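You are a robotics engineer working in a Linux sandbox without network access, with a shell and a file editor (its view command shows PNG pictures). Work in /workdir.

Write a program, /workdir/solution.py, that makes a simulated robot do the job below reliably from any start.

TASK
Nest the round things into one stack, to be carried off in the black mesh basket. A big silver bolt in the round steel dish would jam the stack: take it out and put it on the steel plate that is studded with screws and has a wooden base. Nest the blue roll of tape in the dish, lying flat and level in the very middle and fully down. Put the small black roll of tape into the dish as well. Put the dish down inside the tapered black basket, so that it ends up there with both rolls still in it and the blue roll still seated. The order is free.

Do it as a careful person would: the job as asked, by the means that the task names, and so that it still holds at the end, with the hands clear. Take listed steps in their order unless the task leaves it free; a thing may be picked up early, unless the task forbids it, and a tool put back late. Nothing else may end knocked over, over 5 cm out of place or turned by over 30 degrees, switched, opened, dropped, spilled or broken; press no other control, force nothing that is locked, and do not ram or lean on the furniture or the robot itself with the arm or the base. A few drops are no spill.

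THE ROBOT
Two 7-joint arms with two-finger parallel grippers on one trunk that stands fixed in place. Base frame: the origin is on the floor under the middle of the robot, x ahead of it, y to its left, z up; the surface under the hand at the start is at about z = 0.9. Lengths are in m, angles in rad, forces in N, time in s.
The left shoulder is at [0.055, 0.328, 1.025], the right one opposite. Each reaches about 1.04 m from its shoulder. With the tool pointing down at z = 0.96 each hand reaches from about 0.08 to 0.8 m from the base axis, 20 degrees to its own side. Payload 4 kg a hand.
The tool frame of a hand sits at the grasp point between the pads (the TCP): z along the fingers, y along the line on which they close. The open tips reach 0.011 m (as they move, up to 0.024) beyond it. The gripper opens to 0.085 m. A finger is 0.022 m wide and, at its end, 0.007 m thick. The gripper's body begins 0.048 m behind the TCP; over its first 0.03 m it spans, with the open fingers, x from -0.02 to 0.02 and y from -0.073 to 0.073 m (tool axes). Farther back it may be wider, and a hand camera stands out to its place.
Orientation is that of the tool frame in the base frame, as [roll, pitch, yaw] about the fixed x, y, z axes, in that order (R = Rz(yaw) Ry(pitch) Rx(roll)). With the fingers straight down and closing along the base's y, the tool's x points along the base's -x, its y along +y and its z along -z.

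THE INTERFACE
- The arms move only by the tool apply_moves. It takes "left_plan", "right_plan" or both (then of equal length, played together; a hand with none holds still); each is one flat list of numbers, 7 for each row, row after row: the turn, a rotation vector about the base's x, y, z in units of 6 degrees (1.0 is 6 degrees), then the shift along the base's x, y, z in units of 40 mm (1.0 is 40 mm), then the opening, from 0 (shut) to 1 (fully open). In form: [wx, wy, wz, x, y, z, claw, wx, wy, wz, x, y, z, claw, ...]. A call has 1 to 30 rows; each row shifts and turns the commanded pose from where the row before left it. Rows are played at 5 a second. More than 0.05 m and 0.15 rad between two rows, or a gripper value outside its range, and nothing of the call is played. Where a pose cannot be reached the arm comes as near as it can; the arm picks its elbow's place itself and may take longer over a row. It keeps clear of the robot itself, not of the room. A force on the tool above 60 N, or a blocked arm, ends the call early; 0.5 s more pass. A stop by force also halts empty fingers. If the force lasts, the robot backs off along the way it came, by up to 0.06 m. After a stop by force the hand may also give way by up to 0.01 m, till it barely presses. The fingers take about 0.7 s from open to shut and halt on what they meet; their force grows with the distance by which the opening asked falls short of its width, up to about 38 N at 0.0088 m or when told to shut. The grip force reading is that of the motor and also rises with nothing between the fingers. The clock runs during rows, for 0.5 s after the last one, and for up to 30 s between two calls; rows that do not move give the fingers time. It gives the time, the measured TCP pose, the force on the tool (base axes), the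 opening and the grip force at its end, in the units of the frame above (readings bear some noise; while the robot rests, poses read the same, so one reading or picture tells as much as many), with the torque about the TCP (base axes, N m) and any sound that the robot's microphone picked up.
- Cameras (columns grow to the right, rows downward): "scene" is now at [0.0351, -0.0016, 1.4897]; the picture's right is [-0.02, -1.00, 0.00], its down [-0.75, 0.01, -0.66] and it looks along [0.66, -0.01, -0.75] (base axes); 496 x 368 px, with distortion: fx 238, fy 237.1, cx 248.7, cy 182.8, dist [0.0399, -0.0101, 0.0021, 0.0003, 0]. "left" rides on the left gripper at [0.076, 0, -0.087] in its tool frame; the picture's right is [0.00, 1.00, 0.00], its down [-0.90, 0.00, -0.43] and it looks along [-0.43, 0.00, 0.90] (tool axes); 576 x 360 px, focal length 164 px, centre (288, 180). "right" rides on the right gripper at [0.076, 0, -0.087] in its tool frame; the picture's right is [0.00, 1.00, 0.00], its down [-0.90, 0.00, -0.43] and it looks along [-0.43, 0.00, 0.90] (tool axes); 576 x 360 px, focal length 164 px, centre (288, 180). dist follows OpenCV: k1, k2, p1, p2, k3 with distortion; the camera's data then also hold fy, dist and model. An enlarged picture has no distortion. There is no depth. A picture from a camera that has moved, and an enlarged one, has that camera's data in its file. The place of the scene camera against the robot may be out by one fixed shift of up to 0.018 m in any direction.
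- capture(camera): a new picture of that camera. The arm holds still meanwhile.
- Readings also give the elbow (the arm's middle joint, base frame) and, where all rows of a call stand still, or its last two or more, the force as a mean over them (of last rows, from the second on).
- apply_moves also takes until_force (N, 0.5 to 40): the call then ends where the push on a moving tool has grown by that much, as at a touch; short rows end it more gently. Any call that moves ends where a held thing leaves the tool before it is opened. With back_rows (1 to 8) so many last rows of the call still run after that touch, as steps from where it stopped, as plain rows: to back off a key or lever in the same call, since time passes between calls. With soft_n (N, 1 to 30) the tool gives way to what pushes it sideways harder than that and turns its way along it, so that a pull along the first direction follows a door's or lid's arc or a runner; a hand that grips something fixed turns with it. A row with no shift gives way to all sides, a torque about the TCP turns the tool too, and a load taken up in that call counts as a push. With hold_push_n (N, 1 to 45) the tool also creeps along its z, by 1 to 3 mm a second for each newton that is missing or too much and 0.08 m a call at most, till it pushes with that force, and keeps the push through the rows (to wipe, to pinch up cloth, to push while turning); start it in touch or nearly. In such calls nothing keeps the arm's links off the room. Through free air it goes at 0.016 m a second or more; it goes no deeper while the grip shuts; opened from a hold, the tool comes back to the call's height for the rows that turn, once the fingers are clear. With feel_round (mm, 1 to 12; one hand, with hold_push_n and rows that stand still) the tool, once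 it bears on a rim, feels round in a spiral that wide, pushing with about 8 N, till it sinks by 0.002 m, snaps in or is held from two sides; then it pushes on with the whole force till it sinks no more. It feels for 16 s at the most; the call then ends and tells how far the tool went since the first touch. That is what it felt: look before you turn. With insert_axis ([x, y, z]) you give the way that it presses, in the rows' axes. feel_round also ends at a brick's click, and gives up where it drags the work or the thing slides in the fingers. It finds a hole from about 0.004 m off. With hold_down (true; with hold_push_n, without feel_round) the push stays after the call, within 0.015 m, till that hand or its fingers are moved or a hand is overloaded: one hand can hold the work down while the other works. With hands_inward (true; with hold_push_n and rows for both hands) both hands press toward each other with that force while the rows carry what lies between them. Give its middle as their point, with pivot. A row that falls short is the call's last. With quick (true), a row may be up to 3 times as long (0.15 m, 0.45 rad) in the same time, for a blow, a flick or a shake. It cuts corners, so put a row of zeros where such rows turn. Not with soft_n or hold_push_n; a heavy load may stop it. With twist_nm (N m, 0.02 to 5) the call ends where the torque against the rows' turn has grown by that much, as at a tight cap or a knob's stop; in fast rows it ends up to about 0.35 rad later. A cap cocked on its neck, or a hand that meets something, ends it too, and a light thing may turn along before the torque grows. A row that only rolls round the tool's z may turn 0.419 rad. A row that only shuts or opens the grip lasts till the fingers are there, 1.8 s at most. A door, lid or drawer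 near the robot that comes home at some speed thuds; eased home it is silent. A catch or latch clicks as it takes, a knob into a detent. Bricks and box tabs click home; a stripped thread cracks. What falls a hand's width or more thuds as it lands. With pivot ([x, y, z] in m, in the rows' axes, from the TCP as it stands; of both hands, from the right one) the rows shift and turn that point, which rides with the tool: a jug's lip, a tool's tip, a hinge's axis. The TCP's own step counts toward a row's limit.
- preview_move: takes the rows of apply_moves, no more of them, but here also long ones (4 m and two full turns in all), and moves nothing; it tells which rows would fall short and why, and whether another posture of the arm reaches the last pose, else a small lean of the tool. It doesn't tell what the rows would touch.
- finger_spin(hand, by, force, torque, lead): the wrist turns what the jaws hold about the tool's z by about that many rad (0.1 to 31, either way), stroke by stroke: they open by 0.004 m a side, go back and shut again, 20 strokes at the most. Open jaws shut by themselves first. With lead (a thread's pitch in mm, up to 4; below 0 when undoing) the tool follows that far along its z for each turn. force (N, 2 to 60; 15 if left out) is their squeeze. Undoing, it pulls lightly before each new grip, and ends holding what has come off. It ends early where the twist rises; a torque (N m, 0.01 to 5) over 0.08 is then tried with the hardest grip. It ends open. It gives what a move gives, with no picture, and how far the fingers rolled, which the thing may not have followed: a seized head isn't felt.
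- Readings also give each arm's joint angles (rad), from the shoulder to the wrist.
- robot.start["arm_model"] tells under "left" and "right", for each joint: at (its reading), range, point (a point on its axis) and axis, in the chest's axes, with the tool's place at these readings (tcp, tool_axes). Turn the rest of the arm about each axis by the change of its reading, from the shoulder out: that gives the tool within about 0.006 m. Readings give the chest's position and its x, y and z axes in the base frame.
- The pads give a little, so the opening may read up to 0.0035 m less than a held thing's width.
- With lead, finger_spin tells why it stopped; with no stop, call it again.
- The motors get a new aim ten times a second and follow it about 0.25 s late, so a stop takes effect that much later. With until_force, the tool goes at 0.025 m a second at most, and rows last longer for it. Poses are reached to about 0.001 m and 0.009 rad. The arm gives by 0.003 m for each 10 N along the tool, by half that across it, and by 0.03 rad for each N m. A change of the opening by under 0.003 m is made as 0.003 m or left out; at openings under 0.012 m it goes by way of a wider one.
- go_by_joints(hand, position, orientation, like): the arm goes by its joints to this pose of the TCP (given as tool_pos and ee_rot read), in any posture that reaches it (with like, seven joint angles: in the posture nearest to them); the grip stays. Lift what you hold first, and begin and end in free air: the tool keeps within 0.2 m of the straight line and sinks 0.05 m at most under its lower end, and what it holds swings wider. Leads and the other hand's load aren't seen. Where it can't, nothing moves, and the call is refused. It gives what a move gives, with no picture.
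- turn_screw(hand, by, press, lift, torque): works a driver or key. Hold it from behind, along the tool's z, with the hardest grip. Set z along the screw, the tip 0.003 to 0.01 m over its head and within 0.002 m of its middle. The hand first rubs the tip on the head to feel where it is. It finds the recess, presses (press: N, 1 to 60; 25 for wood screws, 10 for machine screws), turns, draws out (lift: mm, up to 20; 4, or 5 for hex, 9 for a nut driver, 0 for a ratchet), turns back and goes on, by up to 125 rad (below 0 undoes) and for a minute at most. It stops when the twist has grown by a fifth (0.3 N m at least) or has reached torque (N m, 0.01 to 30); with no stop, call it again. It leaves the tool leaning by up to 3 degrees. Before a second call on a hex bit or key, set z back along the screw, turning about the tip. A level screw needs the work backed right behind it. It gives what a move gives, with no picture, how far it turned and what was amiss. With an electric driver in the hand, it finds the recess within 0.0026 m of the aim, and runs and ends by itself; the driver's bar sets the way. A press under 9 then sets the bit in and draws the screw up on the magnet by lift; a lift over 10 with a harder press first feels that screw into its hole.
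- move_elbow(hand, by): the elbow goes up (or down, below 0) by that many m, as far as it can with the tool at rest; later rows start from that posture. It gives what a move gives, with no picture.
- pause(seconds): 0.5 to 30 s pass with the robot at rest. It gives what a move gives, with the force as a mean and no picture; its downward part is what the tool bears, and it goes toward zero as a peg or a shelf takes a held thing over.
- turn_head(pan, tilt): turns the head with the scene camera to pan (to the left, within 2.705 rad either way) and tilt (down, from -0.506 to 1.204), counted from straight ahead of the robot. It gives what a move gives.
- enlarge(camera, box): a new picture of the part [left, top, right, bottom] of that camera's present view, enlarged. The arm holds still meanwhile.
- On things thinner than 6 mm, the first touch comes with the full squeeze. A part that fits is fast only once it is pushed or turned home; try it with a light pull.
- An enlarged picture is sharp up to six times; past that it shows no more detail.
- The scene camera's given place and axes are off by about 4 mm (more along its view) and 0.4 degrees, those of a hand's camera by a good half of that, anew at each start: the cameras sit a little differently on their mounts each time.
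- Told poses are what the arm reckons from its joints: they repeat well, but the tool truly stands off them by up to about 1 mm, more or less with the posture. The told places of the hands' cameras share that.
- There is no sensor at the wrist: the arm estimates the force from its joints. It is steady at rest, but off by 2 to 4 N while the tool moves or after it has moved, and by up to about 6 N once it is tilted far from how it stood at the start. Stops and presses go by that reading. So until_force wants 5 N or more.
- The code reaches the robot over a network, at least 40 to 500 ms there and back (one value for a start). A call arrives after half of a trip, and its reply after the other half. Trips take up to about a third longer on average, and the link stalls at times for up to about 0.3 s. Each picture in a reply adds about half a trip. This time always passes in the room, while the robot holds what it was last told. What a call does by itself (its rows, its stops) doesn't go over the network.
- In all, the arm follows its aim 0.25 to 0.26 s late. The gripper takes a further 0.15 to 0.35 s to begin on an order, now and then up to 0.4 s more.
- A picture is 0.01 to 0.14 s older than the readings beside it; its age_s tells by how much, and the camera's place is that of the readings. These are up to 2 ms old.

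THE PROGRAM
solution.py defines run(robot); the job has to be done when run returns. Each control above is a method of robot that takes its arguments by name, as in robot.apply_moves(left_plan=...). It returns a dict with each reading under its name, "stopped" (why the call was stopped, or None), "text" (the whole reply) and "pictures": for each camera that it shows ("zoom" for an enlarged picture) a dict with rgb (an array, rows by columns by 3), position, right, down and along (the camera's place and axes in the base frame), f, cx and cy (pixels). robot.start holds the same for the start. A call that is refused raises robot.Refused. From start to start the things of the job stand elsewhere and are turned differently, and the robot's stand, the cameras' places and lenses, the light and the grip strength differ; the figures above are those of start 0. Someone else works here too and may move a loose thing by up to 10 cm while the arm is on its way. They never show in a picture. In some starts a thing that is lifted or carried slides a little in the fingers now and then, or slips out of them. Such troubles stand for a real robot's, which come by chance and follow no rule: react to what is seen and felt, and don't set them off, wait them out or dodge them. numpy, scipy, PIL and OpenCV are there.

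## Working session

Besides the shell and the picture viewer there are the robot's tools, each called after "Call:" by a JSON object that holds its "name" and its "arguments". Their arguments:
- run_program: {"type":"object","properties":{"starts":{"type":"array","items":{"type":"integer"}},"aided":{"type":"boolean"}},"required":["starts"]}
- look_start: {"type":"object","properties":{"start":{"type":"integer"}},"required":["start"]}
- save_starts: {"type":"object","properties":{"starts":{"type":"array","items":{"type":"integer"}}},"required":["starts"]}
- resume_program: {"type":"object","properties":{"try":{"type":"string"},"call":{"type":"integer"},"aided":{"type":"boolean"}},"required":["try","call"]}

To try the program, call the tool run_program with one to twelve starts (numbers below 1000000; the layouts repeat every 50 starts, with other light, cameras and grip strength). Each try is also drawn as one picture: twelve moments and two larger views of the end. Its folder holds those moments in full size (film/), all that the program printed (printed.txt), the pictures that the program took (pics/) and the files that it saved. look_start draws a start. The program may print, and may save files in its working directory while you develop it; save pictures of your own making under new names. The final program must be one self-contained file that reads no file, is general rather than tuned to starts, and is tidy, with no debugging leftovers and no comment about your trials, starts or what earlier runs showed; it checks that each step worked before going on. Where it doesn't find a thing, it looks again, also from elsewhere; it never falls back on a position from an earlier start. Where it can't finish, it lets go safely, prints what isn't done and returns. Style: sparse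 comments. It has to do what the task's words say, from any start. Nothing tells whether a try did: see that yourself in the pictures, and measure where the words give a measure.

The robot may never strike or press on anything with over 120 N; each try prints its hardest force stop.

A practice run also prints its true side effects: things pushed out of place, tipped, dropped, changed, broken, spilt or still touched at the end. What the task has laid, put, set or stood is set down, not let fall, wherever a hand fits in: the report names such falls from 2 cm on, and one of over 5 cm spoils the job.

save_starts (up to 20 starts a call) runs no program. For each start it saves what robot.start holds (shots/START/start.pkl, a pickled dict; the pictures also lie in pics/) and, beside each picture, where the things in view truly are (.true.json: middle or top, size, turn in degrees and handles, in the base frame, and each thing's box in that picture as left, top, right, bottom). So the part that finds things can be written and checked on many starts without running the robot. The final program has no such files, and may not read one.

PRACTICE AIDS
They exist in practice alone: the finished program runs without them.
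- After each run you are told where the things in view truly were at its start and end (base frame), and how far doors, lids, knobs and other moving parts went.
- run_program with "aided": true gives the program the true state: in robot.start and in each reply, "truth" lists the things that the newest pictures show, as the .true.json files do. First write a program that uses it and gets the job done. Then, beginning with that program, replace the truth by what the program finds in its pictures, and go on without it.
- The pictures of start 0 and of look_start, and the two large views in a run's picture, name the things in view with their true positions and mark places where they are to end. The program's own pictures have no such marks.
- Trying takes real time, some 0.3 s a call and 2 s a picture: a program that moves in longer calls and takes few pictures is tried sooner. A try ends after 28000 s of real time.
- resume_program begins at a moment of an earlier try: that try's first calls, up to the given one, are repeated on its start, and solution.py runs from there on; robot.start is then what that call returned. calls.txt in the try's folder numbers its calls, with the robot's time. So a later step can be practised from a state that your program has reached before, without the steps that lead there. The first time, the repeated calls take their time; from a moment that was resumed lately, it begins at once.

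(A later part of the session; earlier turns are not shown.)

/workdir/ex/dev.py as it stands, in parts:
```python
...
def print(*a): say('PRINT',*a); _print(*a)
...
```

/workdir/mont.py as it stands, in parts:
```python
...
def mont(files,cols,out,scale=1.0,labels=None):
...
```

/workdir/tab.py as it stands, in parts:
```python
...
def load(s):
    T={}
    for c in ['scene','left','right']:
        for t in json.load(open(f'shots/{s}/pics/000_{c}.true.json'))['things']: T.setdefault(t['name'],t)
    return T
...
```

```bash
cd /workdir && cat src/e_job.py
```

```text
# ---------------------------------------------------------------- the job

class Job:
    def __init__(self, robot):
        self.link = Link(robot)
        self.left, self.right = Arm(self.link, "left"), Arm(self.link, "right")
        self.at, self.facing = {}, {}
        self.scene, self.scene_shift = None, np.zeros(3)

    # Seeing

    def note(self, name, sighting):
        self.at[name], self.facing[name] = sighting.foot, sighting.facing

    def support(self, name, place):
        """The height of what lies under the named thing at this place."""
        if name in ("basket", "plate"):
            return TABLE
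        if name != "dish" and "dish" in self.at and apart(place, self.at["dish"]) < 0.05:
            return self.at["dish"][2] + DISH_FLOOR
        if self.in_basket(place):
            return BASKET_FLOOR
        return PLATE_TOP if self.on_plate(place) else TABLE

    def in_basket(self, place):
        return apart(place, self.at["basket"]) < BASKET_FOOT

    def on_plate(self, place):
        if "plate" not in self.at:
            return False
        offset, lane = place - self.at["plate"], self.facing["plate"]
        return abs(offset @ lane) < PLATE[0] / 2 and abs(offset @ np.cross(UP, lane)) < PLATE[1] / 2

    def spot(self, arm, name, guess, span):
        """Looks for a thing with a hand's camera within span of the guess."""
        return find(name, arm.look(outline(name, guess, span)), guess, span)

    def see(self, arm, name, span=0.03):
        """Looks at a thing where it should be, then farther round; gives how far its place was off."""
        guess = self.at[name]
        sighting = self.spot(arm, name, guess, span) or self.spot(arm, name, guess, 0.15)
        if sighting is None:
            raise Trouble(f"the {NAMES[name]} is not in the {arm.side} hand's view")
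        height = self.support(name, sighting.foot)
        if sighting.foot[2] < height + 0.012:
            sighting.foot[2] = height
        self.note(name, sighting)
        return at_height(sighting.foot - guess, 0)

    def survey(self, *names):
        """Finds things with the head's camera while the arms stand aside."""
        for arm in (self.left, self.right):
            self.park(arm)
        missing = list(names)
        for pan, areas in SCENE_AREAS:
            if abs(self.link.readings["head pan, tilt"][0] - pan) > 0.05 or self.scene is None:
                self.link.call("turn_head", pan=pan, tilt=HEAD_TILT)
            scene = self.link.call("capture", camera="scene")["pictures"]["scene"]
            if pan == 0:
                self.scene = dict(scene, position=scene["position"] + self.scene_shift)
            pictures = {}
            for name in list(missing):
                sightings = []
                for x, y, span in areas[name == "plate"]:
                    middle = np.array([x, y, TABLE])
                    if name != "basket" and (x, y) not in pictures:
                        pictures[x, y] = self.link.enlarge("scene", scene, circle(middle, span * 1.25, 16))
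                    picture = scene if name == "basket" else pictures[x, y]
                    sightings.append(find(name, dict(picture, position=picture["position"] + self.scene_shift), middle, span))
                sightings = [s for s in sightings if s]
                if sightings:
                    self.note(name, max(sightings, key=lambda s: s.quality))
                    missing.remove(name)
            if not missing:
                return
        raise Trouble(f"the {NAMES[missing[0]]} is nowhere to be seen")

    def look_into_basket(self):
        arm = self.right
        self.over_basket(lambda: (self.at["basket"] + UP * 0.1, tool_axes(bearing(self.at["basket"] - arm.chain.shoulder))))

    def over_basket(self, goal):
        """Brings the right hand over the basket as it stands now; gives the way down to the pose goal()."""
        arm = self.right
        for _ in range(4):
            descent = basket_descent(arm.chain, self.at["basket"], arm.balls, *goal())
            self.travel(arm, descent, 1)
            shift = self.see(arm, "basket")
            for name in SHAPES:
                if name in self.at and self.in_basket(self.at[name] + shift) and np.linalg.norm(shift) > 0.005:
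                    self.at[name] = self.at[name] + shift
            if np.linalg.norm(shift) < 0.03:
                return basket_descent(arm.chain, self.at["basket"], arm.balls, *goal())
        raise Trouble("the basket does not stay put")

    # Getting about

    def discs(self, *but):
        return [(self.at[name], shape.radius, self.at[name][2] + shape.height)
                for name, shape in SHAPES.items() if name in self.at and name not in but]

    def travel(self, arm, ending, count):
        """Goes round the basket to the first poses of the ending."""
        if np.linalg.norm(arm.pose[0] - ending[0][0]) < 0.03 and np.linalg.norm(turn_between(arm.pose[1], ending[0][1])) < 0.2:
            return arm.go(ending[:count], 0.02)
        for tries, need in ((8, 0.006), (60, 0.006), (300, 0.003), (100, -0.01)):
            found = best_route(arm.chain, arm.joints, [ending], [0], self.at["basket"], arm.balls, need, tries)
            if found and (found[2] > 0.02 or tries > 8):
                return arm.go(found[1][:3 + count])
        raise Trouble(f"there is no way for the {arm.side} arm")

    def back_out(self, arm):
        position, axes = arm.pose
        if apart(position, self.at["basket"]) < BASKET_MOUTH:
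            arm.way_out = basket_descent(arm.chain, self.at["basket"], arm.balls, position, axes)[-2::-1]
        elif position[2] < TABLE + 0.09:
            arm.way_out.insert(0, within_reach(arm.chain, position + UP * 0.04 - axes[:, 2] * 0.03, axes))
        poses, arm.way_out = arm.way_out, []
        if poses:
            arm.go(poses, 0.018)

    def park(self, arm):
        home = home_joints(arm.chain)
        if abs(arm.joints - home).max() > 0.5:
            self.back_out(arm)
            self.travel(arm, [home_pose(arm.chain)], 1)
        if abs(arm.joints - home).max() > 0.5:
            arm.take_posture(home)

    def plan(self, arm, grasps, *but):
        return plan_grasp(arm.chain, arm.joints, list(grasps), self.at["basket"], self.discs(*but), arm.load)

    def stand_off(self, arm, plan):
        if plan is None:
            raise Trouble(f"the {arm.side} arm can't get there")
        arm.go(plan.route[:4])
        arm.way_out = [plan.route[2]]

    def lift(self, arm, grasp):
        arm.go(approach(arm.chain, grasp, self.at["basket"])[1::-1], 0.012)

    # Taking and setting down

    def take(self, arm, name, grasps):
        """Picks up a thing with one of grasps(), looking twice on the way in."""
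        for _ in range(5):
            facing = self.facing[name]
            plan = self.plan(arm, grasps(), name, *["dish"] * (name == "bolt"))
            if plan:
                arm.jaws(plan.grasp.opening)
            self.stand_off(arm, plan)
            shift = self.see(arm, name)
            if np.linalg.norm(shift) > 0.012 or (facing is not None and facing @ self.facing[name] < 0.99):
                continue
            over, axes = plan.route[4]
            arm.settle((over + shift, axes))
            more = self.see(arm, name, 0.012)
            if np.linalg.norm(more) > 0.012:
                arm.go([plan.route[3]], 0.015)
                continue
            grasp = plan.grasp._replace(position=plan.grasp.position + shift + more)
            if np.linalg.norm(more) > 0.002:
                arm.settle((over + shift + more, axes))
            self.pinch(arm, name, grasp)
            self.lift(arm, grasp)
            return self.check_hold(arm)
        raise Trouble(f"the {NAMES[name]} does not stay put")

    def pinch(self, arm, name, grasp):
        if arm.feel([grasp[:2]]) > 0.004:
            raise Trouble(f"the fingers met something on the way to the {NAMES[name]}")
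        arm.jaws(0.0)
        arm.hold = Hold(name, grasp, self.at[name])
        self.check_hold(arm)

    def check_hold(self, arm):
        if not arm.grips():
            raise Trouble(f"the {NAMES[arm.hold.name]} is not in the fingers")

    def set_down(self, arm, plan, opening):
        """From the plan's stand-off on."""
        name = arm.hold.name
        arm.settle(plan.route[4])
        self.check_hold(arm)
        if arm.feel([(plan.grasp.position - UP * 0.002, plan.grasp.axes)], 9) > 0.02:
            raise Trouble(f"something is under the {NAMES[name]}")
        self.at[name] = arm.hold.foot_at(*plan.grasp[:2])
        arm.release(opening)
        self.lift(arm, plan.grasp)

    def set_aside(self, arm, reach=0.7):
        """Sets the held thing down on bare table, within reach of the right shoulder."""
        hold = arm.hold
        self.back_out(arm)
        spots = free_spots(self.scene, SHAPES[hold.name].radius if hold.name in SHAPES else 0.035)
        spots = [s for s in spots if apart(s, self.right.chain.shoulder) < reach and apart(s, self.at["basket"]) > 0.24]
        spots.sort(key=lambda s: apart(s, hold.foot))
        chosen = []
        for spot in spots:
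            if len(chosen) < 5 and all(apart(spot, other) > 0.06 for other in chosen):
                chosen.append(spot)
        options = [hold.standing(spot, angle, 3 * apart(spot, hold.foot))
                   for spot in chosen for angle in np.radians(np.arange(0, 360, 10))]
        plan = self.plan(arm, options, hold.name)
        self.stand_off(arm, plan)
        self.set_down(arm, plan, hold.grasp.opening)

    # The steps

    def get_ready(self):
        for arm in (self.left, self.right):
            if abs(arm.joints - home_joints(arm.chain)).max() > 0.5 and "basket" not in self.at:
                position, axes = arm.pose
                arm.go([(at_height(home_pose(arm.chain)[0] * [0.85, 0.8, 1], max(position[2], TABLE + 0.25)), axes)])
                arm.take_posture(home_joints(arm.chain))
        self.survey("basket")
        self.look_into_basket()
        near = self.at["basket"]
        self.survey("basket")
        if np.linalg.norm(near - self.at["basket"]) > 0.045:
            raise Trouble("the basket has been moved")
        self.scene_shift += near - self.at["basket"]
        self.at["basket"] = near

    def refresh(self, *names):
        """A survey that keeps the basket's place as the hand's camera gave it, unless it has changed."""
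        basket = self.at["basket"]
        self.survey("basket", *names)
        shift = at_height(self.at["basket"] - basket, 0)
        self.at["basket"] = basket + shift * (np.linalg.norm(shift) > 0.012)
        for name in names:
            self.at[name][2] = self.support(name, self.at[name])

    def move_bolt(self):
        arm = self.left
        self.refresh("plate", "dish")
        if "bolt" not in self.at:
            self.note("bolt", Sighting(self.at["dish"] + UP * DISH_FLOOR, heading(-np.pi / 2), 0))
        self.take(arm, "bolt", lambda: bolt_grasps(self.at["bolt"], self.facing["bolt"]))
        for _ in range(4):
            angle = bearing(self.facing["plate"]) - bearing(self.facing["bolt"])
            options = [arm.hold.standing(at_height(self.at["plate"], PLATE_TOP), angle + flip) for flip in (0, np.pi)]
            plan, lane = self.plan(arm, options), self.facing["plate"]
            self.stand_off(arm, plan)
            if np.linalg.norm(self.see(arm, "plate")) < 0.004 and abs(lane @ self.facing["plate"]) > 0.997:
                break
        else:
            raise Trouble("the plate does not stay put")
        self.set_down(arm, plan, 0.021)
        self.see(arm, "bolt", 0.015)
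        if not self.on_plate(self.at["bolt"]):
            raise Trouble("the bolt is not on the plate")

    def move_dish(self):
        arm = self.right
        self.refresh("dish")
        self.take(arm, "dish", lambda: dish_grasps(self.at["dish"]))
        hold = arm.hold
        side = np.sign((hold.foot - hold.grasp.position) @ hold.grasp.axes[:, 1])
        azimuth = bearing(self.at["basket"] - arm.chain.shoulder) + side * np.radians(60)
        out = heading(azimuth)

        def resting():
            middle = self.at["basket"] - heading(azimuth - side * np.radians(15)) * 0.021
            position = at_height(middle + out * 0.0725, BASKET_FLOOR + hold.grasp.position[2] - hold.foot[2])
            return position, within_reach(arm.chain, position + UP * 0.03, tool_axes(azimuth, np.radians(12), side * np.pi / 2))[1]

        # The dish goes in aslant; it meets the floor with one edge and levels out as the hand sinks.
        descent = self.over_basket(lambda: (resting()[0] - out * 0.017 + UP * 0.055, resting()[1]))
        position, axes = resting()
        arm.go(descent, 0.015)
        self.check_hold(arm)
        if arm.feel([(position - out * 0.004 + UP * 0.022, axes), (position - UP * 0.008, axes)], 22) > 0.035:
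            raise Trouble("the dish did not come down in the basket")
        self.at["dish"] = at_height(position - out * 0.065, BASKET_FLOOR)
        arm.release(0.026)
        arm.go([(position + UP * 0.04 - out * 0.012, axes)] + descent[-2::-1], 0.015)
        self.look_into_basket()
        self.see(arm, "dish")
        if not self.in_basket(self.at["dish"]):
            raise Trouble("the dish is not in the basket")

    def nest_grasp(self, name, foot):
        """The best pinch, tilt and grasp for a roll that lies level at this place in the basket."""
        rated = []
        for pinch in NESTING[name]:
            for tilt in np.radians(np.arange(3, 22, 3)):
                grasps = [g._replace(opening=g.width + 0.008) for g in roll_grasps(name, foot, [pinch], [tilt])]
                for price, grasp in rank_grasps(self.right.chain, grasps, self.at["basket"], [], -0.002)[:1]:
                    off_middle = (foot - self.at["dish"]) @ grasp.axes[:, 1]
                    rated.append((price + 60 * off_middle * np.sign(pinch.offset), pinch, tilt, grasp))
        if not rated:
            raise Trouble(f"there is no room for the hand at the {NAMES[name]}'s place in the basket")
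        return min(rated, key=lambda item: item[0])[1:]

    def bring_roll(self, name):
        """Ends with the roll in the right hand, just above its place in the dish."""
        arm = self.right
        pinch, tilt, aim = self.nest_grasp(name, self.at["dish"] + UP * DISH_FLOOR)

        def grasps():
            return roll_grasps(name, self.at[name], [pinch], [tilt])

        plan = self.plan(arm, grasps(), name)
        if plan is None or plan.price > -0.9:
            self.fetch(name, 0.655 + WRIST_TO_TCP * np.sin(tilt))
        self.take(arm, name, grasps)
        arm.way_out = []
        angle = bearing(aim.axes[:, 1]) - bearing(arm.hold.grasp.axes[:, 1])
        arm.go(self.over_basket(lambda: arm.hold.standing(self.at["dish"] + UP * (DISH_FLOOR + 0.04), angle)[:2]), 0.015)
        self.check_hold(arm)

    def retake(self, name):
        """Takes hold of a roll that lies amiss in the basket and lifts it a little."""
        arm = self.right
        pinch, _, grasp = self.nest_grasp(name, self.at[name])
        above = (grasp.position + UP * 0.045, grasp.axes)
        arm.jaws(pinch.opening if name == "black" else grasp.opening)
        if np.linalg.norm(arm.pose[0] - above[0]) < 0.025 and np.linalg.norm(turn_between(arm.pose[1], grasp.axes)) < 0.5:
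            arm.go([above], 0.012)
        else:
            self.back_out(arm)
            arm.go(self.over_basket(lambda: above), 0.015)
        shift = self.see(arm, name, 0.015)
        arm.settle((above[0] + shift, grasp.axes))
        self.pinch(arm, name, grasp._replace(position=grasp.position + shift))
        arm.go([(grasp.position + shift + UP * 0.007, grasp.axes)], 0.008)

    def fetch(self, name, reach):
        """Brings a roll from afar to where the right hand can take it from above."""
        def grasps():
            return roll_grasps(name, self.at[name], FETCHING[name], np.radians(np.arange(9, 67, 3)))

        plans = [(self.plan(arm, grasps(), name), arm) for arm in (self.left, self.right)]
        plans = [(plan.price, arm) for plan, arm in plans if plan]
        if not plans:
            raise Trouble(f"the {NAMES[name]} is out of reach")
        arm = min(plans, key=lambda item: item[0])[1]
        self.take(arm, name, grasps)
        self.set_aside(arm, reach)
        self.park(self.left)

    def held_foot(self):
        """Where the roll in the right hand is, as its camera sees it."""
        arm = self.right
        sighting = self.spot(arm, arm.hold.name, arm.hold.foot_at(*arm.pose), 0.015)
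        if sighting is None:
            raise Trouble(f"the {NAMES[arm.hold.name]} can't be made out in the hand")
        return sighting.foot

    def bring_over(self, target):
        arm = self.right
        position, axes = arm.pose
        shift = at_height(target - self.held_foot(), 0)
        if np.linalg.norm(shift) > 0.0006:
            arm.settle((position + shift, axes))

    def lower_roll(self, height):
        """Lowers the held roll until its foot is at this height."""
        arm = self.right
        position, axes = arm.pose
        if arm.feel([(position + UP * (height - arm.hold.foot_at(position, axes)[2]), axes)], 9) > 0.016:
            raise Trouble(f"the {NAMES[arm.hold.name]} did not go down into the dish")

    def leave_roll(self, opening):
        arm, name = self.right, self.right.hold.name
        arm.release(opening)
        position, axes = arm.pose
        self.at[name] = self.at["dish"] + UP * DISH_FLOOR
        arm.go([(position + UP * 0.045, axes)], 0.008)
        self.see(arm, name, 0.015)
        self.see(arm, "dish", 0.012)

    def seated(self, name, within):
        floor = self.at["dish"] + UP * DISH_FLOOR
        return apart(self.at[name], floor) < within and self.at[name][2] < floor[2] + 0.005

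    def locate_roll(self, name):
        self.refresh(name)
        if self.in_basket(self.at[name]):
            self.look_into_basket()
            self.see(self.right, "dish")
            self.see(self.right, name)

    def nest_blue(self):
        self.locate_roll("blue")
        for _ in range(3):
            if self.in_basket(self.at["blue"]):
                self.retake("blue")
            else:
                self.bring_roll("blue")
            floor = self.at["dish"] + UP * DISH_FLOOR
            if self.right.hold.foot_at(*self.right.pose)[2] > floor[2] + 0.012:
                self.bring_over(floor)
                self.lower_roll(floor[2] + 0.008)
            self.see(self.right, "dish", 0.012)
            self.bring_over(self.at["dish"])
            self.lower_roll(floor[2] - 0.002)
            self.leave_roll(0.0255)
            if self.seated("blue", 0.0018):
                return
        if not self.seated("blue", 0.0035):
            raise Trouble("the blue roll is not in the middle of the dish")

    def nest_black(self):
        self.locate_roll("black")
        if not self.seated("black", 0.012):
            if self.in_basket(self.at["black"]):
                self.retake("black")
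            else:
                self.bring_roll("black")
            self.see(self.right, "blue", 0.012)
            self.bring_over(self.at["blue"])
            # The fingers don't fit into the blue roll's hole, so they stop just above it.
            under_tips = SHAPES["black"].height - NESTING["black"][0].depth
            self.lower_roll(self.at["dish"][2] + DISH_FLOOR + SHAPES["blue"].height + 0.0015 - under_tips)
            self.leave_roll(0.07)
        self.see(self.right, "blue", 0.012)
        if not self.seated("black", 0.012):
            raise Trouble("the black roll does not lie on the dish's floor")

    def recover(self):
        for arm in (self.left, self.right):
            if arm.hold and arm.grips():
                self.set_aside(arm)
            elif arm.hold:
                self.at[arm.hold.name] = at_height(arm.hold.foot_at(*arm.pose), TABLE)
                arm.release(arm.hold.grasp.opening)

    def work(self):
        for step in (self.get_ready, self.move_bolt, self.move_dish, self.nest_blue, self.nest_black):
            for _ in range(4):
                try:
                    step()
                    break
                except Trouble as trouble:
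                    print(f"Trying again: {trouble}")
                    self.recover()
            else:
                print("Not done:", step.__name__)
                break
        self.park(self.right)


def run(robot):
    Job(robot).work()
```

```bash
cd /workdir && cat mont.py tab.py; ls; ls runs; python3 - <<'E'
import pickle,numpy as np
L=pickle.load(open('runs/016_start2/log.pkl','rb'))
for i,e in enumerate(L):
    p=e['pic']; print(i,e['name'],'H' if 'hand' in p else 'S',p['rgb'].shape,round(p['f']),e['span'],e['held'],np.round(p['position'],2),e['found'] and np.round(e['found'][0],3))
print(L[3]['pic'].keys()); print(L[3]['pic']['truth'])
E
```

```text
import sys,cv2,numpy as np
def mont(files,cols,out,scale=1.0,labels=None):
    ims=[cv2.imread(f) if isinstance(f,str) else f for f in files]
    h=max(i.shape[0] for i in ims); w=max(i.shape[1] for i in ims)
    rows=(len(ims)+cols-1)//cols
    M=np.zeros((rows*h,cols*w,3),np.uint8)
    for k,i in enumerate(ims):
        i=i.copy()
        if labels: cv2.putText(i,str(labels[k]),(3,14),0,0.5,(0,255,0),1)
        M[k//cols*h:k//cols*h+i.shape[0],k%cols*w:k%cols*w+i.shape[1]]=i
    if scale!=1: M=cv2.resize(M,None,fx=scale,fy=scale,interpolation=cv2.INTER_CUBIC if scale>1 else cv2.INTER_AREA)
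    cv2.imwrite(out,M)
if __name__=='__main__':
    fs=sys.argv[4:]
    mont(fs,int(sys.argv[2]),sys.argv[1],float(sys.argv[3]),[f.split('/')[-1][:-4] if 'shots' not in f else f.split('/')[1] for f in fs])
import json,pickle,glob,os
names=["ten millimetre bolt","steel test plate","masking tape","steel parts dish","insulating tape","waste paper basket"]
S=sorted(int(d) for d in os.listdir('shots'))
def load(s):
    T={}
    for c in ['scene','left','right']:
        for t in json.load(open(f'shots/{s}/pics/000_{c}.true.json'))['things']: T.setdefault(t['name'],t)
    return T
if __name__=='__main__':
  for n in names:
    print(n)
    for s in S:
        t=load(s).get(n)
        if t: print('  ',s,t['centre'],t['size'],t['yaw'],t['tilt'],t['foot_top_z'])
        else: print('  ',s,None)
  for s in S:
    st=pickle.load(open(f'shots/{s}/start.pkl','rb'))
    print(s,st['left_tool_pos'],st['right_tool_pos'],st['head pan, tilt'],st['pictures']['scene']['position'],st['pictures']['scene']['f'],st['pictures']['left']['f'],st['chest position'])
__pycache__
ex
k0.py
k1.py
mk.sh
mont.py
pics
runs
shots
solution.py
src
start0
t3.py
t4.py
t_plan.py
t_plan2.py
tab.py
v
003_start0
004_start0
005_start6
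006_start0
007_start0
008_start0
009_start0
010_start0
011_start0
012_start0
013_start1
014_start1
015_start1
016_start0
016_start15
016_start19
016_start2
016_start27
016_start3
0 basket S (368, 496, 3) 208 0.26 None [0.03 0.   1.49] None
1 basket S (368, 496, 3) 208 0.26 None [0.03 0.   1.49] [ 0.627 -0.345  0.9  ]
2 basket H (360, 576, 3) 184 0.03 None [ 0.66 -0.34  1.35] [ 0.627 -0.345  0.9  ]
3 basket S (368, 496, 3) 208 0.26 None [0.03 0.   1.49] None
4 basket S (368, 496, 3) 208 0.26 None [0.03 0.   1.49] [ 0.627 -0.345  0.9  ]
5 basket S (368, 496, 3) 208 0.26 None [0.03 0.   1.49] None
6 basket S (368, 496, 3) 208 0.26 None [0.03 0.   1.49] [ 0.627 -0.345  0.9  ]
7 plate S (369, 496, 3) 385 0.24 None [0.03 0.   1.49] [0.236 0.102 0.9  ]
8 dish S (369, 496, 3) 660 0.26 None [0.03 0.   1.49] [0.63 0.09 0.9 ]
9 dish S (369, 496, 3) 666 0.26 None [0.03 0.   1.49] None
10 bolt H (360, 576, 3) 595 0.03 None [0.63 0.01 1.13] [0.63  0.09  0.914]
11 bolt H (360, 576, 3) 622 0.012 None [0.63 0.01 1.06] [0.63  0.09  0.914]
12 plate H (360, 576, 3) 259 0.03 bolt [0.29 0.05 1.14] [0.236 0.102 0.9  ]
13 bolt H (360, 576, 3) 782 0.015 None [0.29 0.04 1.14] [0.237 0.102 0.93 ]
14 basket S (368, 496, 3) 208 0.26 None [0.03 0.   1.49] None
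15 basket S (368, 496, 3) 208 0.26 None [0.03 0.   1.49] [ 0.627 -0.345  0.9  ]
16 dish S (369, 496, 3) 660 0.26 None [0.03 0.   1.49] [0.63 0.09 0.9 ]
17 dish S (369, 496, 3) 666 0.26 None [0.03 0.   1.49] None
18 dish H (360, 576, 3) 377 0.03 None [0.5  0.13 1.12] [0.63 0.09 0.9 ]
19 dish H (360, 576, 3) 358 0.012 None [0.51 0.14 1.06] [0.63 0.09 0.9 ]
20 basket S (368, 496, 3) 208 0.26 None [0.03 0.   1.49] None
21 basket S (368, 496, 3) 208 0.26 None [0.03 0.   1.49] [ 0.627 -0.345  0.9  ]
22 dish S (369, 496, 3) 660 0.26 None [0.03 0.   1.49] [0.619 0.087 0.9  ]
23 dish S (369, 496, 3) 666 0.26 None [0.03 0.   1.49] None
24 dish H (360, 576, 3) 375 0.03 None [0.5  0.15 1.12] [0.619 0.087 0.9  ]
25 dish H (360, 576, 3) 357 0.012 None [0.51 0.15 1.06] [0.619 0.087 0.9  ]
26 basket H (360, 576, 3) 242 0.03 dish [ 0.65 -0.37  1.45] [ 0.627 -0.345  0.9  ]
27 basket H (360, 576, 3) 183 0.03 None [ 0.66 -0.35  1.35] [ 0.624 -0.354  0.9  ]
28 dish H (360, 576, 3) 696 0.03 None [ 0.66 -0.35  1.35] [ 0.618 -0.357  0.904]
29 basket S (368, 496, 3) 208 0.26 None [0.03 0.   1.49] None
30 basket S (368, 496, 3) 208 0.26 None [0.03 0.   1.49] [ 0.624 -0.354  0.9  ]
31 blue S (369, 496, 3) 660 0.26 None [0.03 0.   1.49] [0.849 0.221 0.9  ]
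32 blue S (369, 496, 3) 666 0.26 None [0.03 0.   1.49] None
33 blue H (360, 576, 3) 438 0.03 None [0.85 0.27 1.13] [0.849 0.221 0.9  ]
34 blue H (360, 576, 3) 408 0.012 None [0.87 0.27 1.08] [0.849 0.221 0.9  ]
35 basket S (368, 496, 3) 208 0.26 None [0.03 0.   1.49] None
36 basket S (368, 496, 3) 208 0.26 None [0.03 0.   1.49] [ 0.624 -0.354  0.9  ]
37 blue S (369, 496, 3) 660 0.26 None [0.03 0.   1.49] [0.766 0.264 0.9  ]
38 blue S (369, 496, 3) 666 0.26 None [0.03 0.   1.49] None
39 blue H (360, 576, 3) 450 0.03 None [0.8  0.32 1.13] [0.766 0.264 0.9  ]
40 blue H (360, 576, 3) 422 0.012 None [0.82 0.32 1.06] [0.766 0.264 0.9  ]
41 basket S (368, 496, 3) 208 0.26 None [0.03 0.   1.49] None
42 basket S (368, 496, 3) 208 0.26 None [0.03 0.   1.49] [ 0.624 -0.354  0.9  ]
43 blue S (369, 496, 3) 660 0.26 None [0.03 0.   1.49] [0.631 0.259 0.9  ]
44 blue S (369, 496, 3) 666 0.26 None [0.03 0.   1.49] None
45 blue H (360, 576, 3) 438 0.03 None [0.69 0.3  1.12] [0.631 0.259 0.9  ]
46 blue H (360, 576, 3) 422 0.012 None [0.69 0.3  1.06] [0.631 0.259 0.9  ]
47 blue H (360, 576, 3) 438 0.03 None [0.59 0.15 1.12] [0.596 0.069 0.9  ]
48 blue H (360, 576, 3) 425 0.012 None [0.6  0.15 1.05] [0.596 0.069 0.9  ]
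49 basket S (368, 496, 3) 208 0.26 None [0.03 0.   1.49] None
50 basket S (368, 496, 3) 208 0.26 None [0.03 0.   1.49] [ 0.624 -0.354  0.9  ]
51 blue S (369, 496, 3) 660 0.26 None [0.03 0.   1.49] None
52 blue S (369, 496, 3) 666 0.26 None [0.03 0.   1.49] [ 0.624 -0.022  0.9  ]
53 blue H (360, 576, 3) 448 0.03 None [0.64 0.06 1.11] [ 0.624 -0.022  0.9  ]
54 blue H (360, 576, 3) 432 0.012 None [0.64 0.06 1.05] [ 0.624 -0.022  0.9  ]
55 basket H (360, 576, 3) 236 0.03 blue [ 0.63 -0.38  1.41] [ 0.624 -0.354  0.9  ]
56 blue H (360, 576, 3) 356 0.015 blue [ 0.7  -0.38  1.08] [ 0.617 -0.358  0.956]
57 dish H (360, 576, 3) 287 0.012 blue [ 0.7  -0.38  1.05] [ 0.618 -0.357  0.904]
58 blue H (360, 576, 3) 356 0.015 blue [ 0.7  -0.38  1.05] [ 0.618 -0.357  0.926]
59 blue H (360, 576, 3) 451 0.015 None [ 0.7  -0.38  1.09] [ 0.618 -0.356  0.918]
60 dish H (360, 576, 3) 354 0.012 None [ 0.7  -0.38  1.09] [ 0.618 -0.356  0.904]
61 basket S (368, 496, 3) 208 0.26 None [0.03 0.   1.49] None
62 basket S (368, 496, 3) 208 0.26 None [0.03 0.   1.49] [ 0.624 -0.354  0.9  ]
63 black S (369, 496, 3) 660 0.26 None [0.03 0.   1.49] [0.868 0.002 0.9  ]
64 black S (369, 496, 3) 666 0.26 None [0.03 0.   1.49] [0.868 0.002 0.9  ]
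65 black H (360, 576, 3) 595 0.03 None [0.85 0.01 1.12] [0.868 0.002 0.9  ]
66 black H (360, 576, 3) 591 0.012 None [0.87 0.   1.07] [0.868 0.002 0.9  ]
67 black H (360, 576, 3) 616 0.03 None [ 0.75 -0.06  1.11] [ 0.691 -0.07   0.9  ]
68 black H (360, 576, 3) 629 0.012 None [ 0.75 -0.06  1.05] [ 0.691 -0.07   0.9  ]
69 basket H (360, 576, 3) 211 0.03 black [ 0.65 -0.36  1.37] [ 0.624 -0.354  0.9  ]
70 blue H (360, 576, 3) 438 0.012 black [ 0.68 -0.36  1.08] [ 0.618 -0.356  0.918]
71 black H (360, 576, 3) 511 0.015 black [ 0.68 -0.36  1.08] [ 0.618 -0.356  0.958]
72 black H (360, 576, 3) 728 0.015 None [ 0.68 -0.36  1.1 ] [ 0.619 -0.356  0.918]
73 dish H (360, 576, 3) 371 0.012 None [ 0.68 -0.36  1.1 ] [ 0.618 -0.356  0.904]
74 blue H (360, 576, 3) 497 0.012 None [ 0.68 -0.36  1.1 ] [ 0.618 -0.356  0.918]
dict_keys(['position', 'right', 'down', 'along', 'f', 'cx', 'cy', 'fy', 'dist', 'model', 'age_s', 'rgb', 'truth'])
{'bolt': {'name': 'ten millimetre bolt', 'centre': [0.63, 0.09, 0.923], 'size': [0.058, 0.02, 0.017], 'yaw': 90.0, 'tilt': 0, 'foot_top_z': [0.914, 0.931], 't': None}, 'plate': {'name': 'steel test plate', 'centre': [0.236, 0.102, 0.916], 'size': [0.22, 0.13, 0.033], 'yaw': -46.0, 'tilt': 0, 'foot_top_z': [0.9, 0.933], 't': None}, 'blue': {'name': 'masking tape', 'centre': [0.849, 0.221, 0.912], 'size': [0.112, 0.112, 0.025], 'yaw': 165.0, 'tilt': 0, 'foot_top_z': [0.9, 0.925], 't': None}, 'dish': {'name': 'steel parts dish', 'centre': [0.63, 0.09, 0.921], 'size': [0.15, 0.146, 0.042], 'yaw': 90.0, 'tilt': 0, 'foot_top_z': [0.9, 0.942], 't': None}, 'black': {'name': 'insulating tape', 'centre': [0.868, 0.002, 0.909], 'size': [0.062, 0.062, 0.019], 'yaw': 52.0, 'tilt': 0, 'foot_top_z': [0.9, 0.919], 't': None}, 'basket': {'name': 'waste paper basket', 'centre':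 [0.627, -0.345, 1.045], 'size': [0.26, 0.26, 0.29], 'yaw': 166.0, 'tilt': 0, 'foot_top_z': [0.9, 1.19], 't': None}}
```

```bash
cd /workdir && cat > lg.py <<'E'
import pickle,sys,cv2,numpy as np
from mont import mont
def load(run): return pickle.load(open(f'runs/{run}/log.pkl','rb'))
if __name__=='__main__':
    out,cols,scale=sys.argv[1],int(sys.argv[2]),float(sys.argv[3]); ims=[];lab=[]
    for a in sys.argv[4:]:
        run,idx=a.split(':'); L=load(run)
        for i in idx.split(','):
            e=L[int(i)]; ims.append(e['pic']['rgb'][...,::-1]); lab.append(f"{run[4:]} {i} {e['name']}")
    mont(ims,cols,out,scale,lab)
E
python3 lg.py v/a.png 3 1 016_start2:2,7,8,9,10,11,12,13,18,19,26,28
python3 lg.py v/b.png 3 1 016_start2:33,34,55,56,57,59,60,66,69,70,71,73
```

```text
(no output)
```

View /workdir/v/a.png

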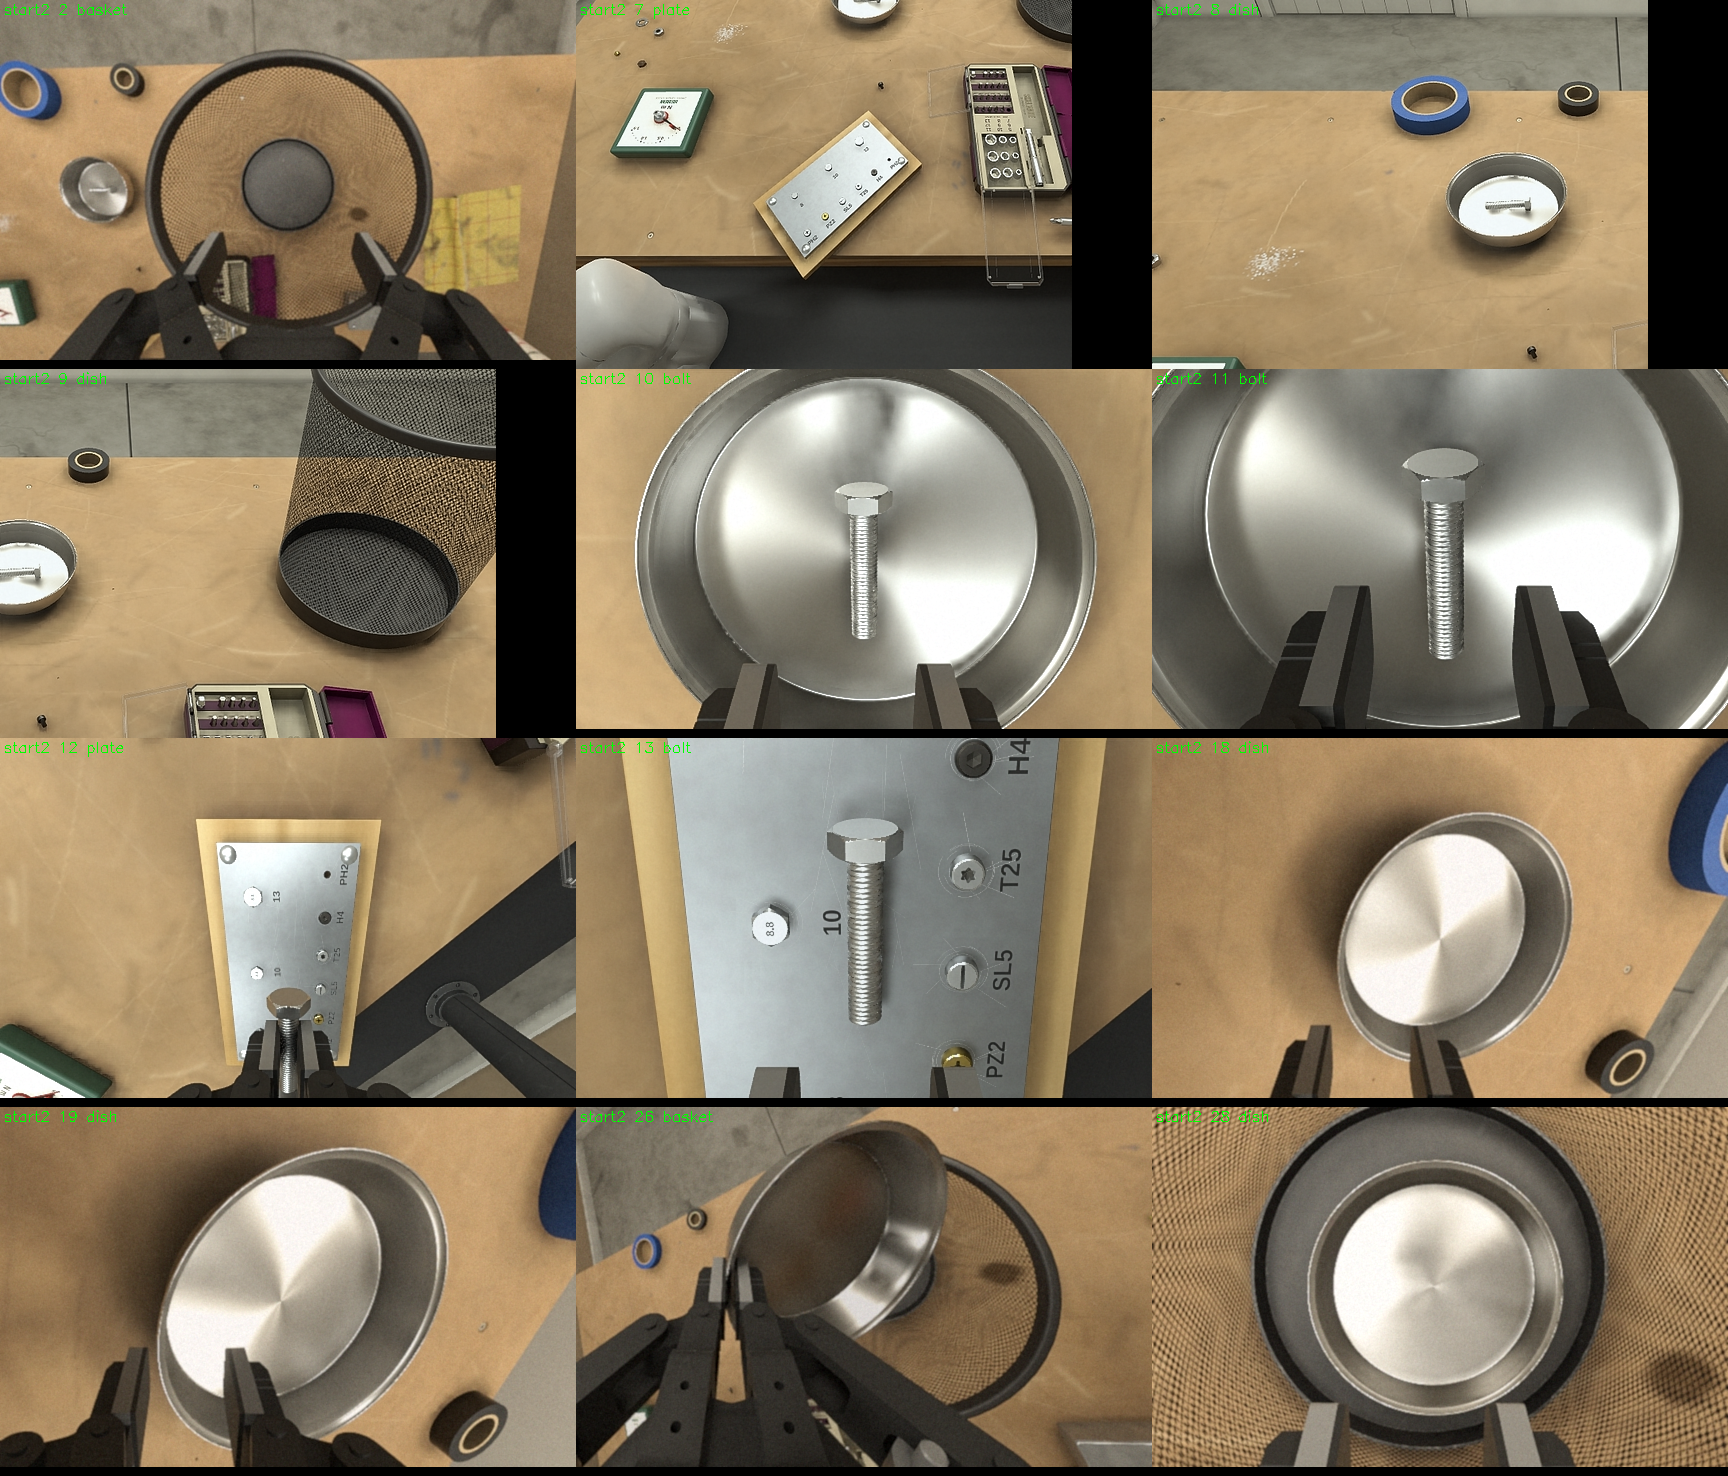

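View /workdir/v/b.png

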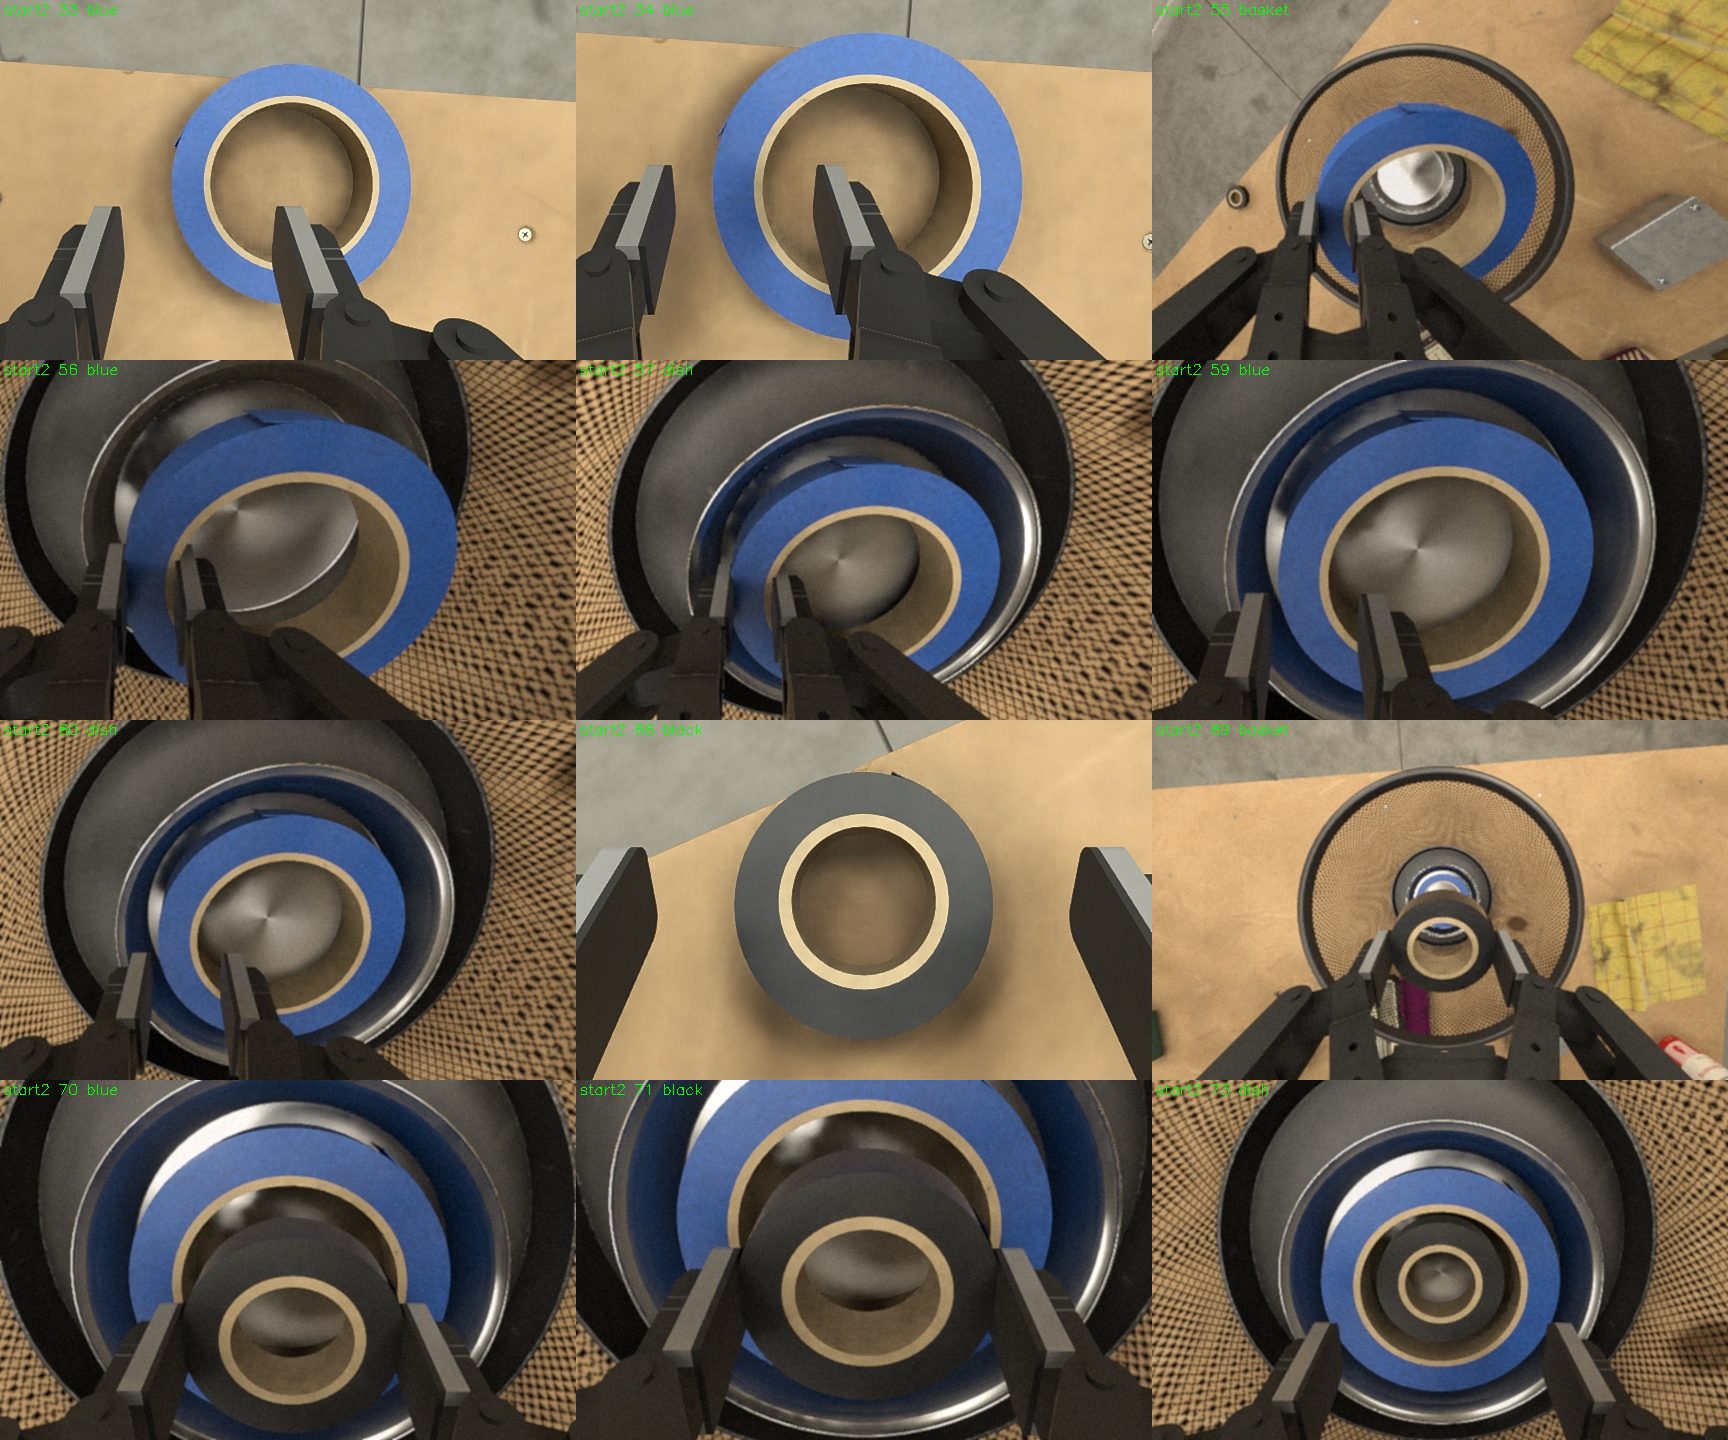

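```bash
cd /workdir && cat > lg2.py <<'E'
import sys,cv2,numpy as np,glob,pickle
from mont import mont
def entries():
    for f in sorted(glob.glob('runs/*/log.pkl')):
        for i,e in enumerate(pickle.load(open(f,'rb'))): yield f.split('/')[1],i,e
if __name__=='__main__':
    cond=sys.argv[4]; ims=[];lab=[]
    for run,i,e in entries():
        H='hand' in e['pic']; name=e['name']; held=e['held']; span=e['span']; found=e['found']; z=e['pic']['position'][2]
        if eval(cond): ims.append(e['pic']['rgb'][...,::-1]); lab.append(f"{run} {i}")
    print(len(ims)); n=int(sys.argv[5]) if len(sys.argv)>5 else 20
    k=np.linspace(0,len(ims)-1,min(n,len(ims))).round().astype(int)
    mont([ims[j] for j in k],int(sys.argv[2]),sys.argv[1],float(sys.argv[3]),[lab[j] for j in k])
E
python3 lg2.py v/a.png 4 0.75 "H and name=='bolt'" 20;  python3 lg2.py v/b.png 4 0.75 "H and name=='dish' and e['guess'][1]<-0.05" 20
```

```text
Traceback (most recent call last):
  File "/workdir/lg2.py", line 9, in <module>
    H='hand' in e['pic']; name=e['name']; held=e['held']; span=e['span']; found=e['found']; z=e['pic']['position'][2]
                                               ~^^^^^^^^
KeyError: 'held'
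Traceback (most recent call last):
  File "/workdir/lg2.py", line 9, in <module>
    H='hand' in e['pic']; name=e['name']; held=e['held']; span=e['span']; found=e['found']; z=e['pic']['position'][2]
                                               ~^^^^^^^^
KeyError: 'held'
```

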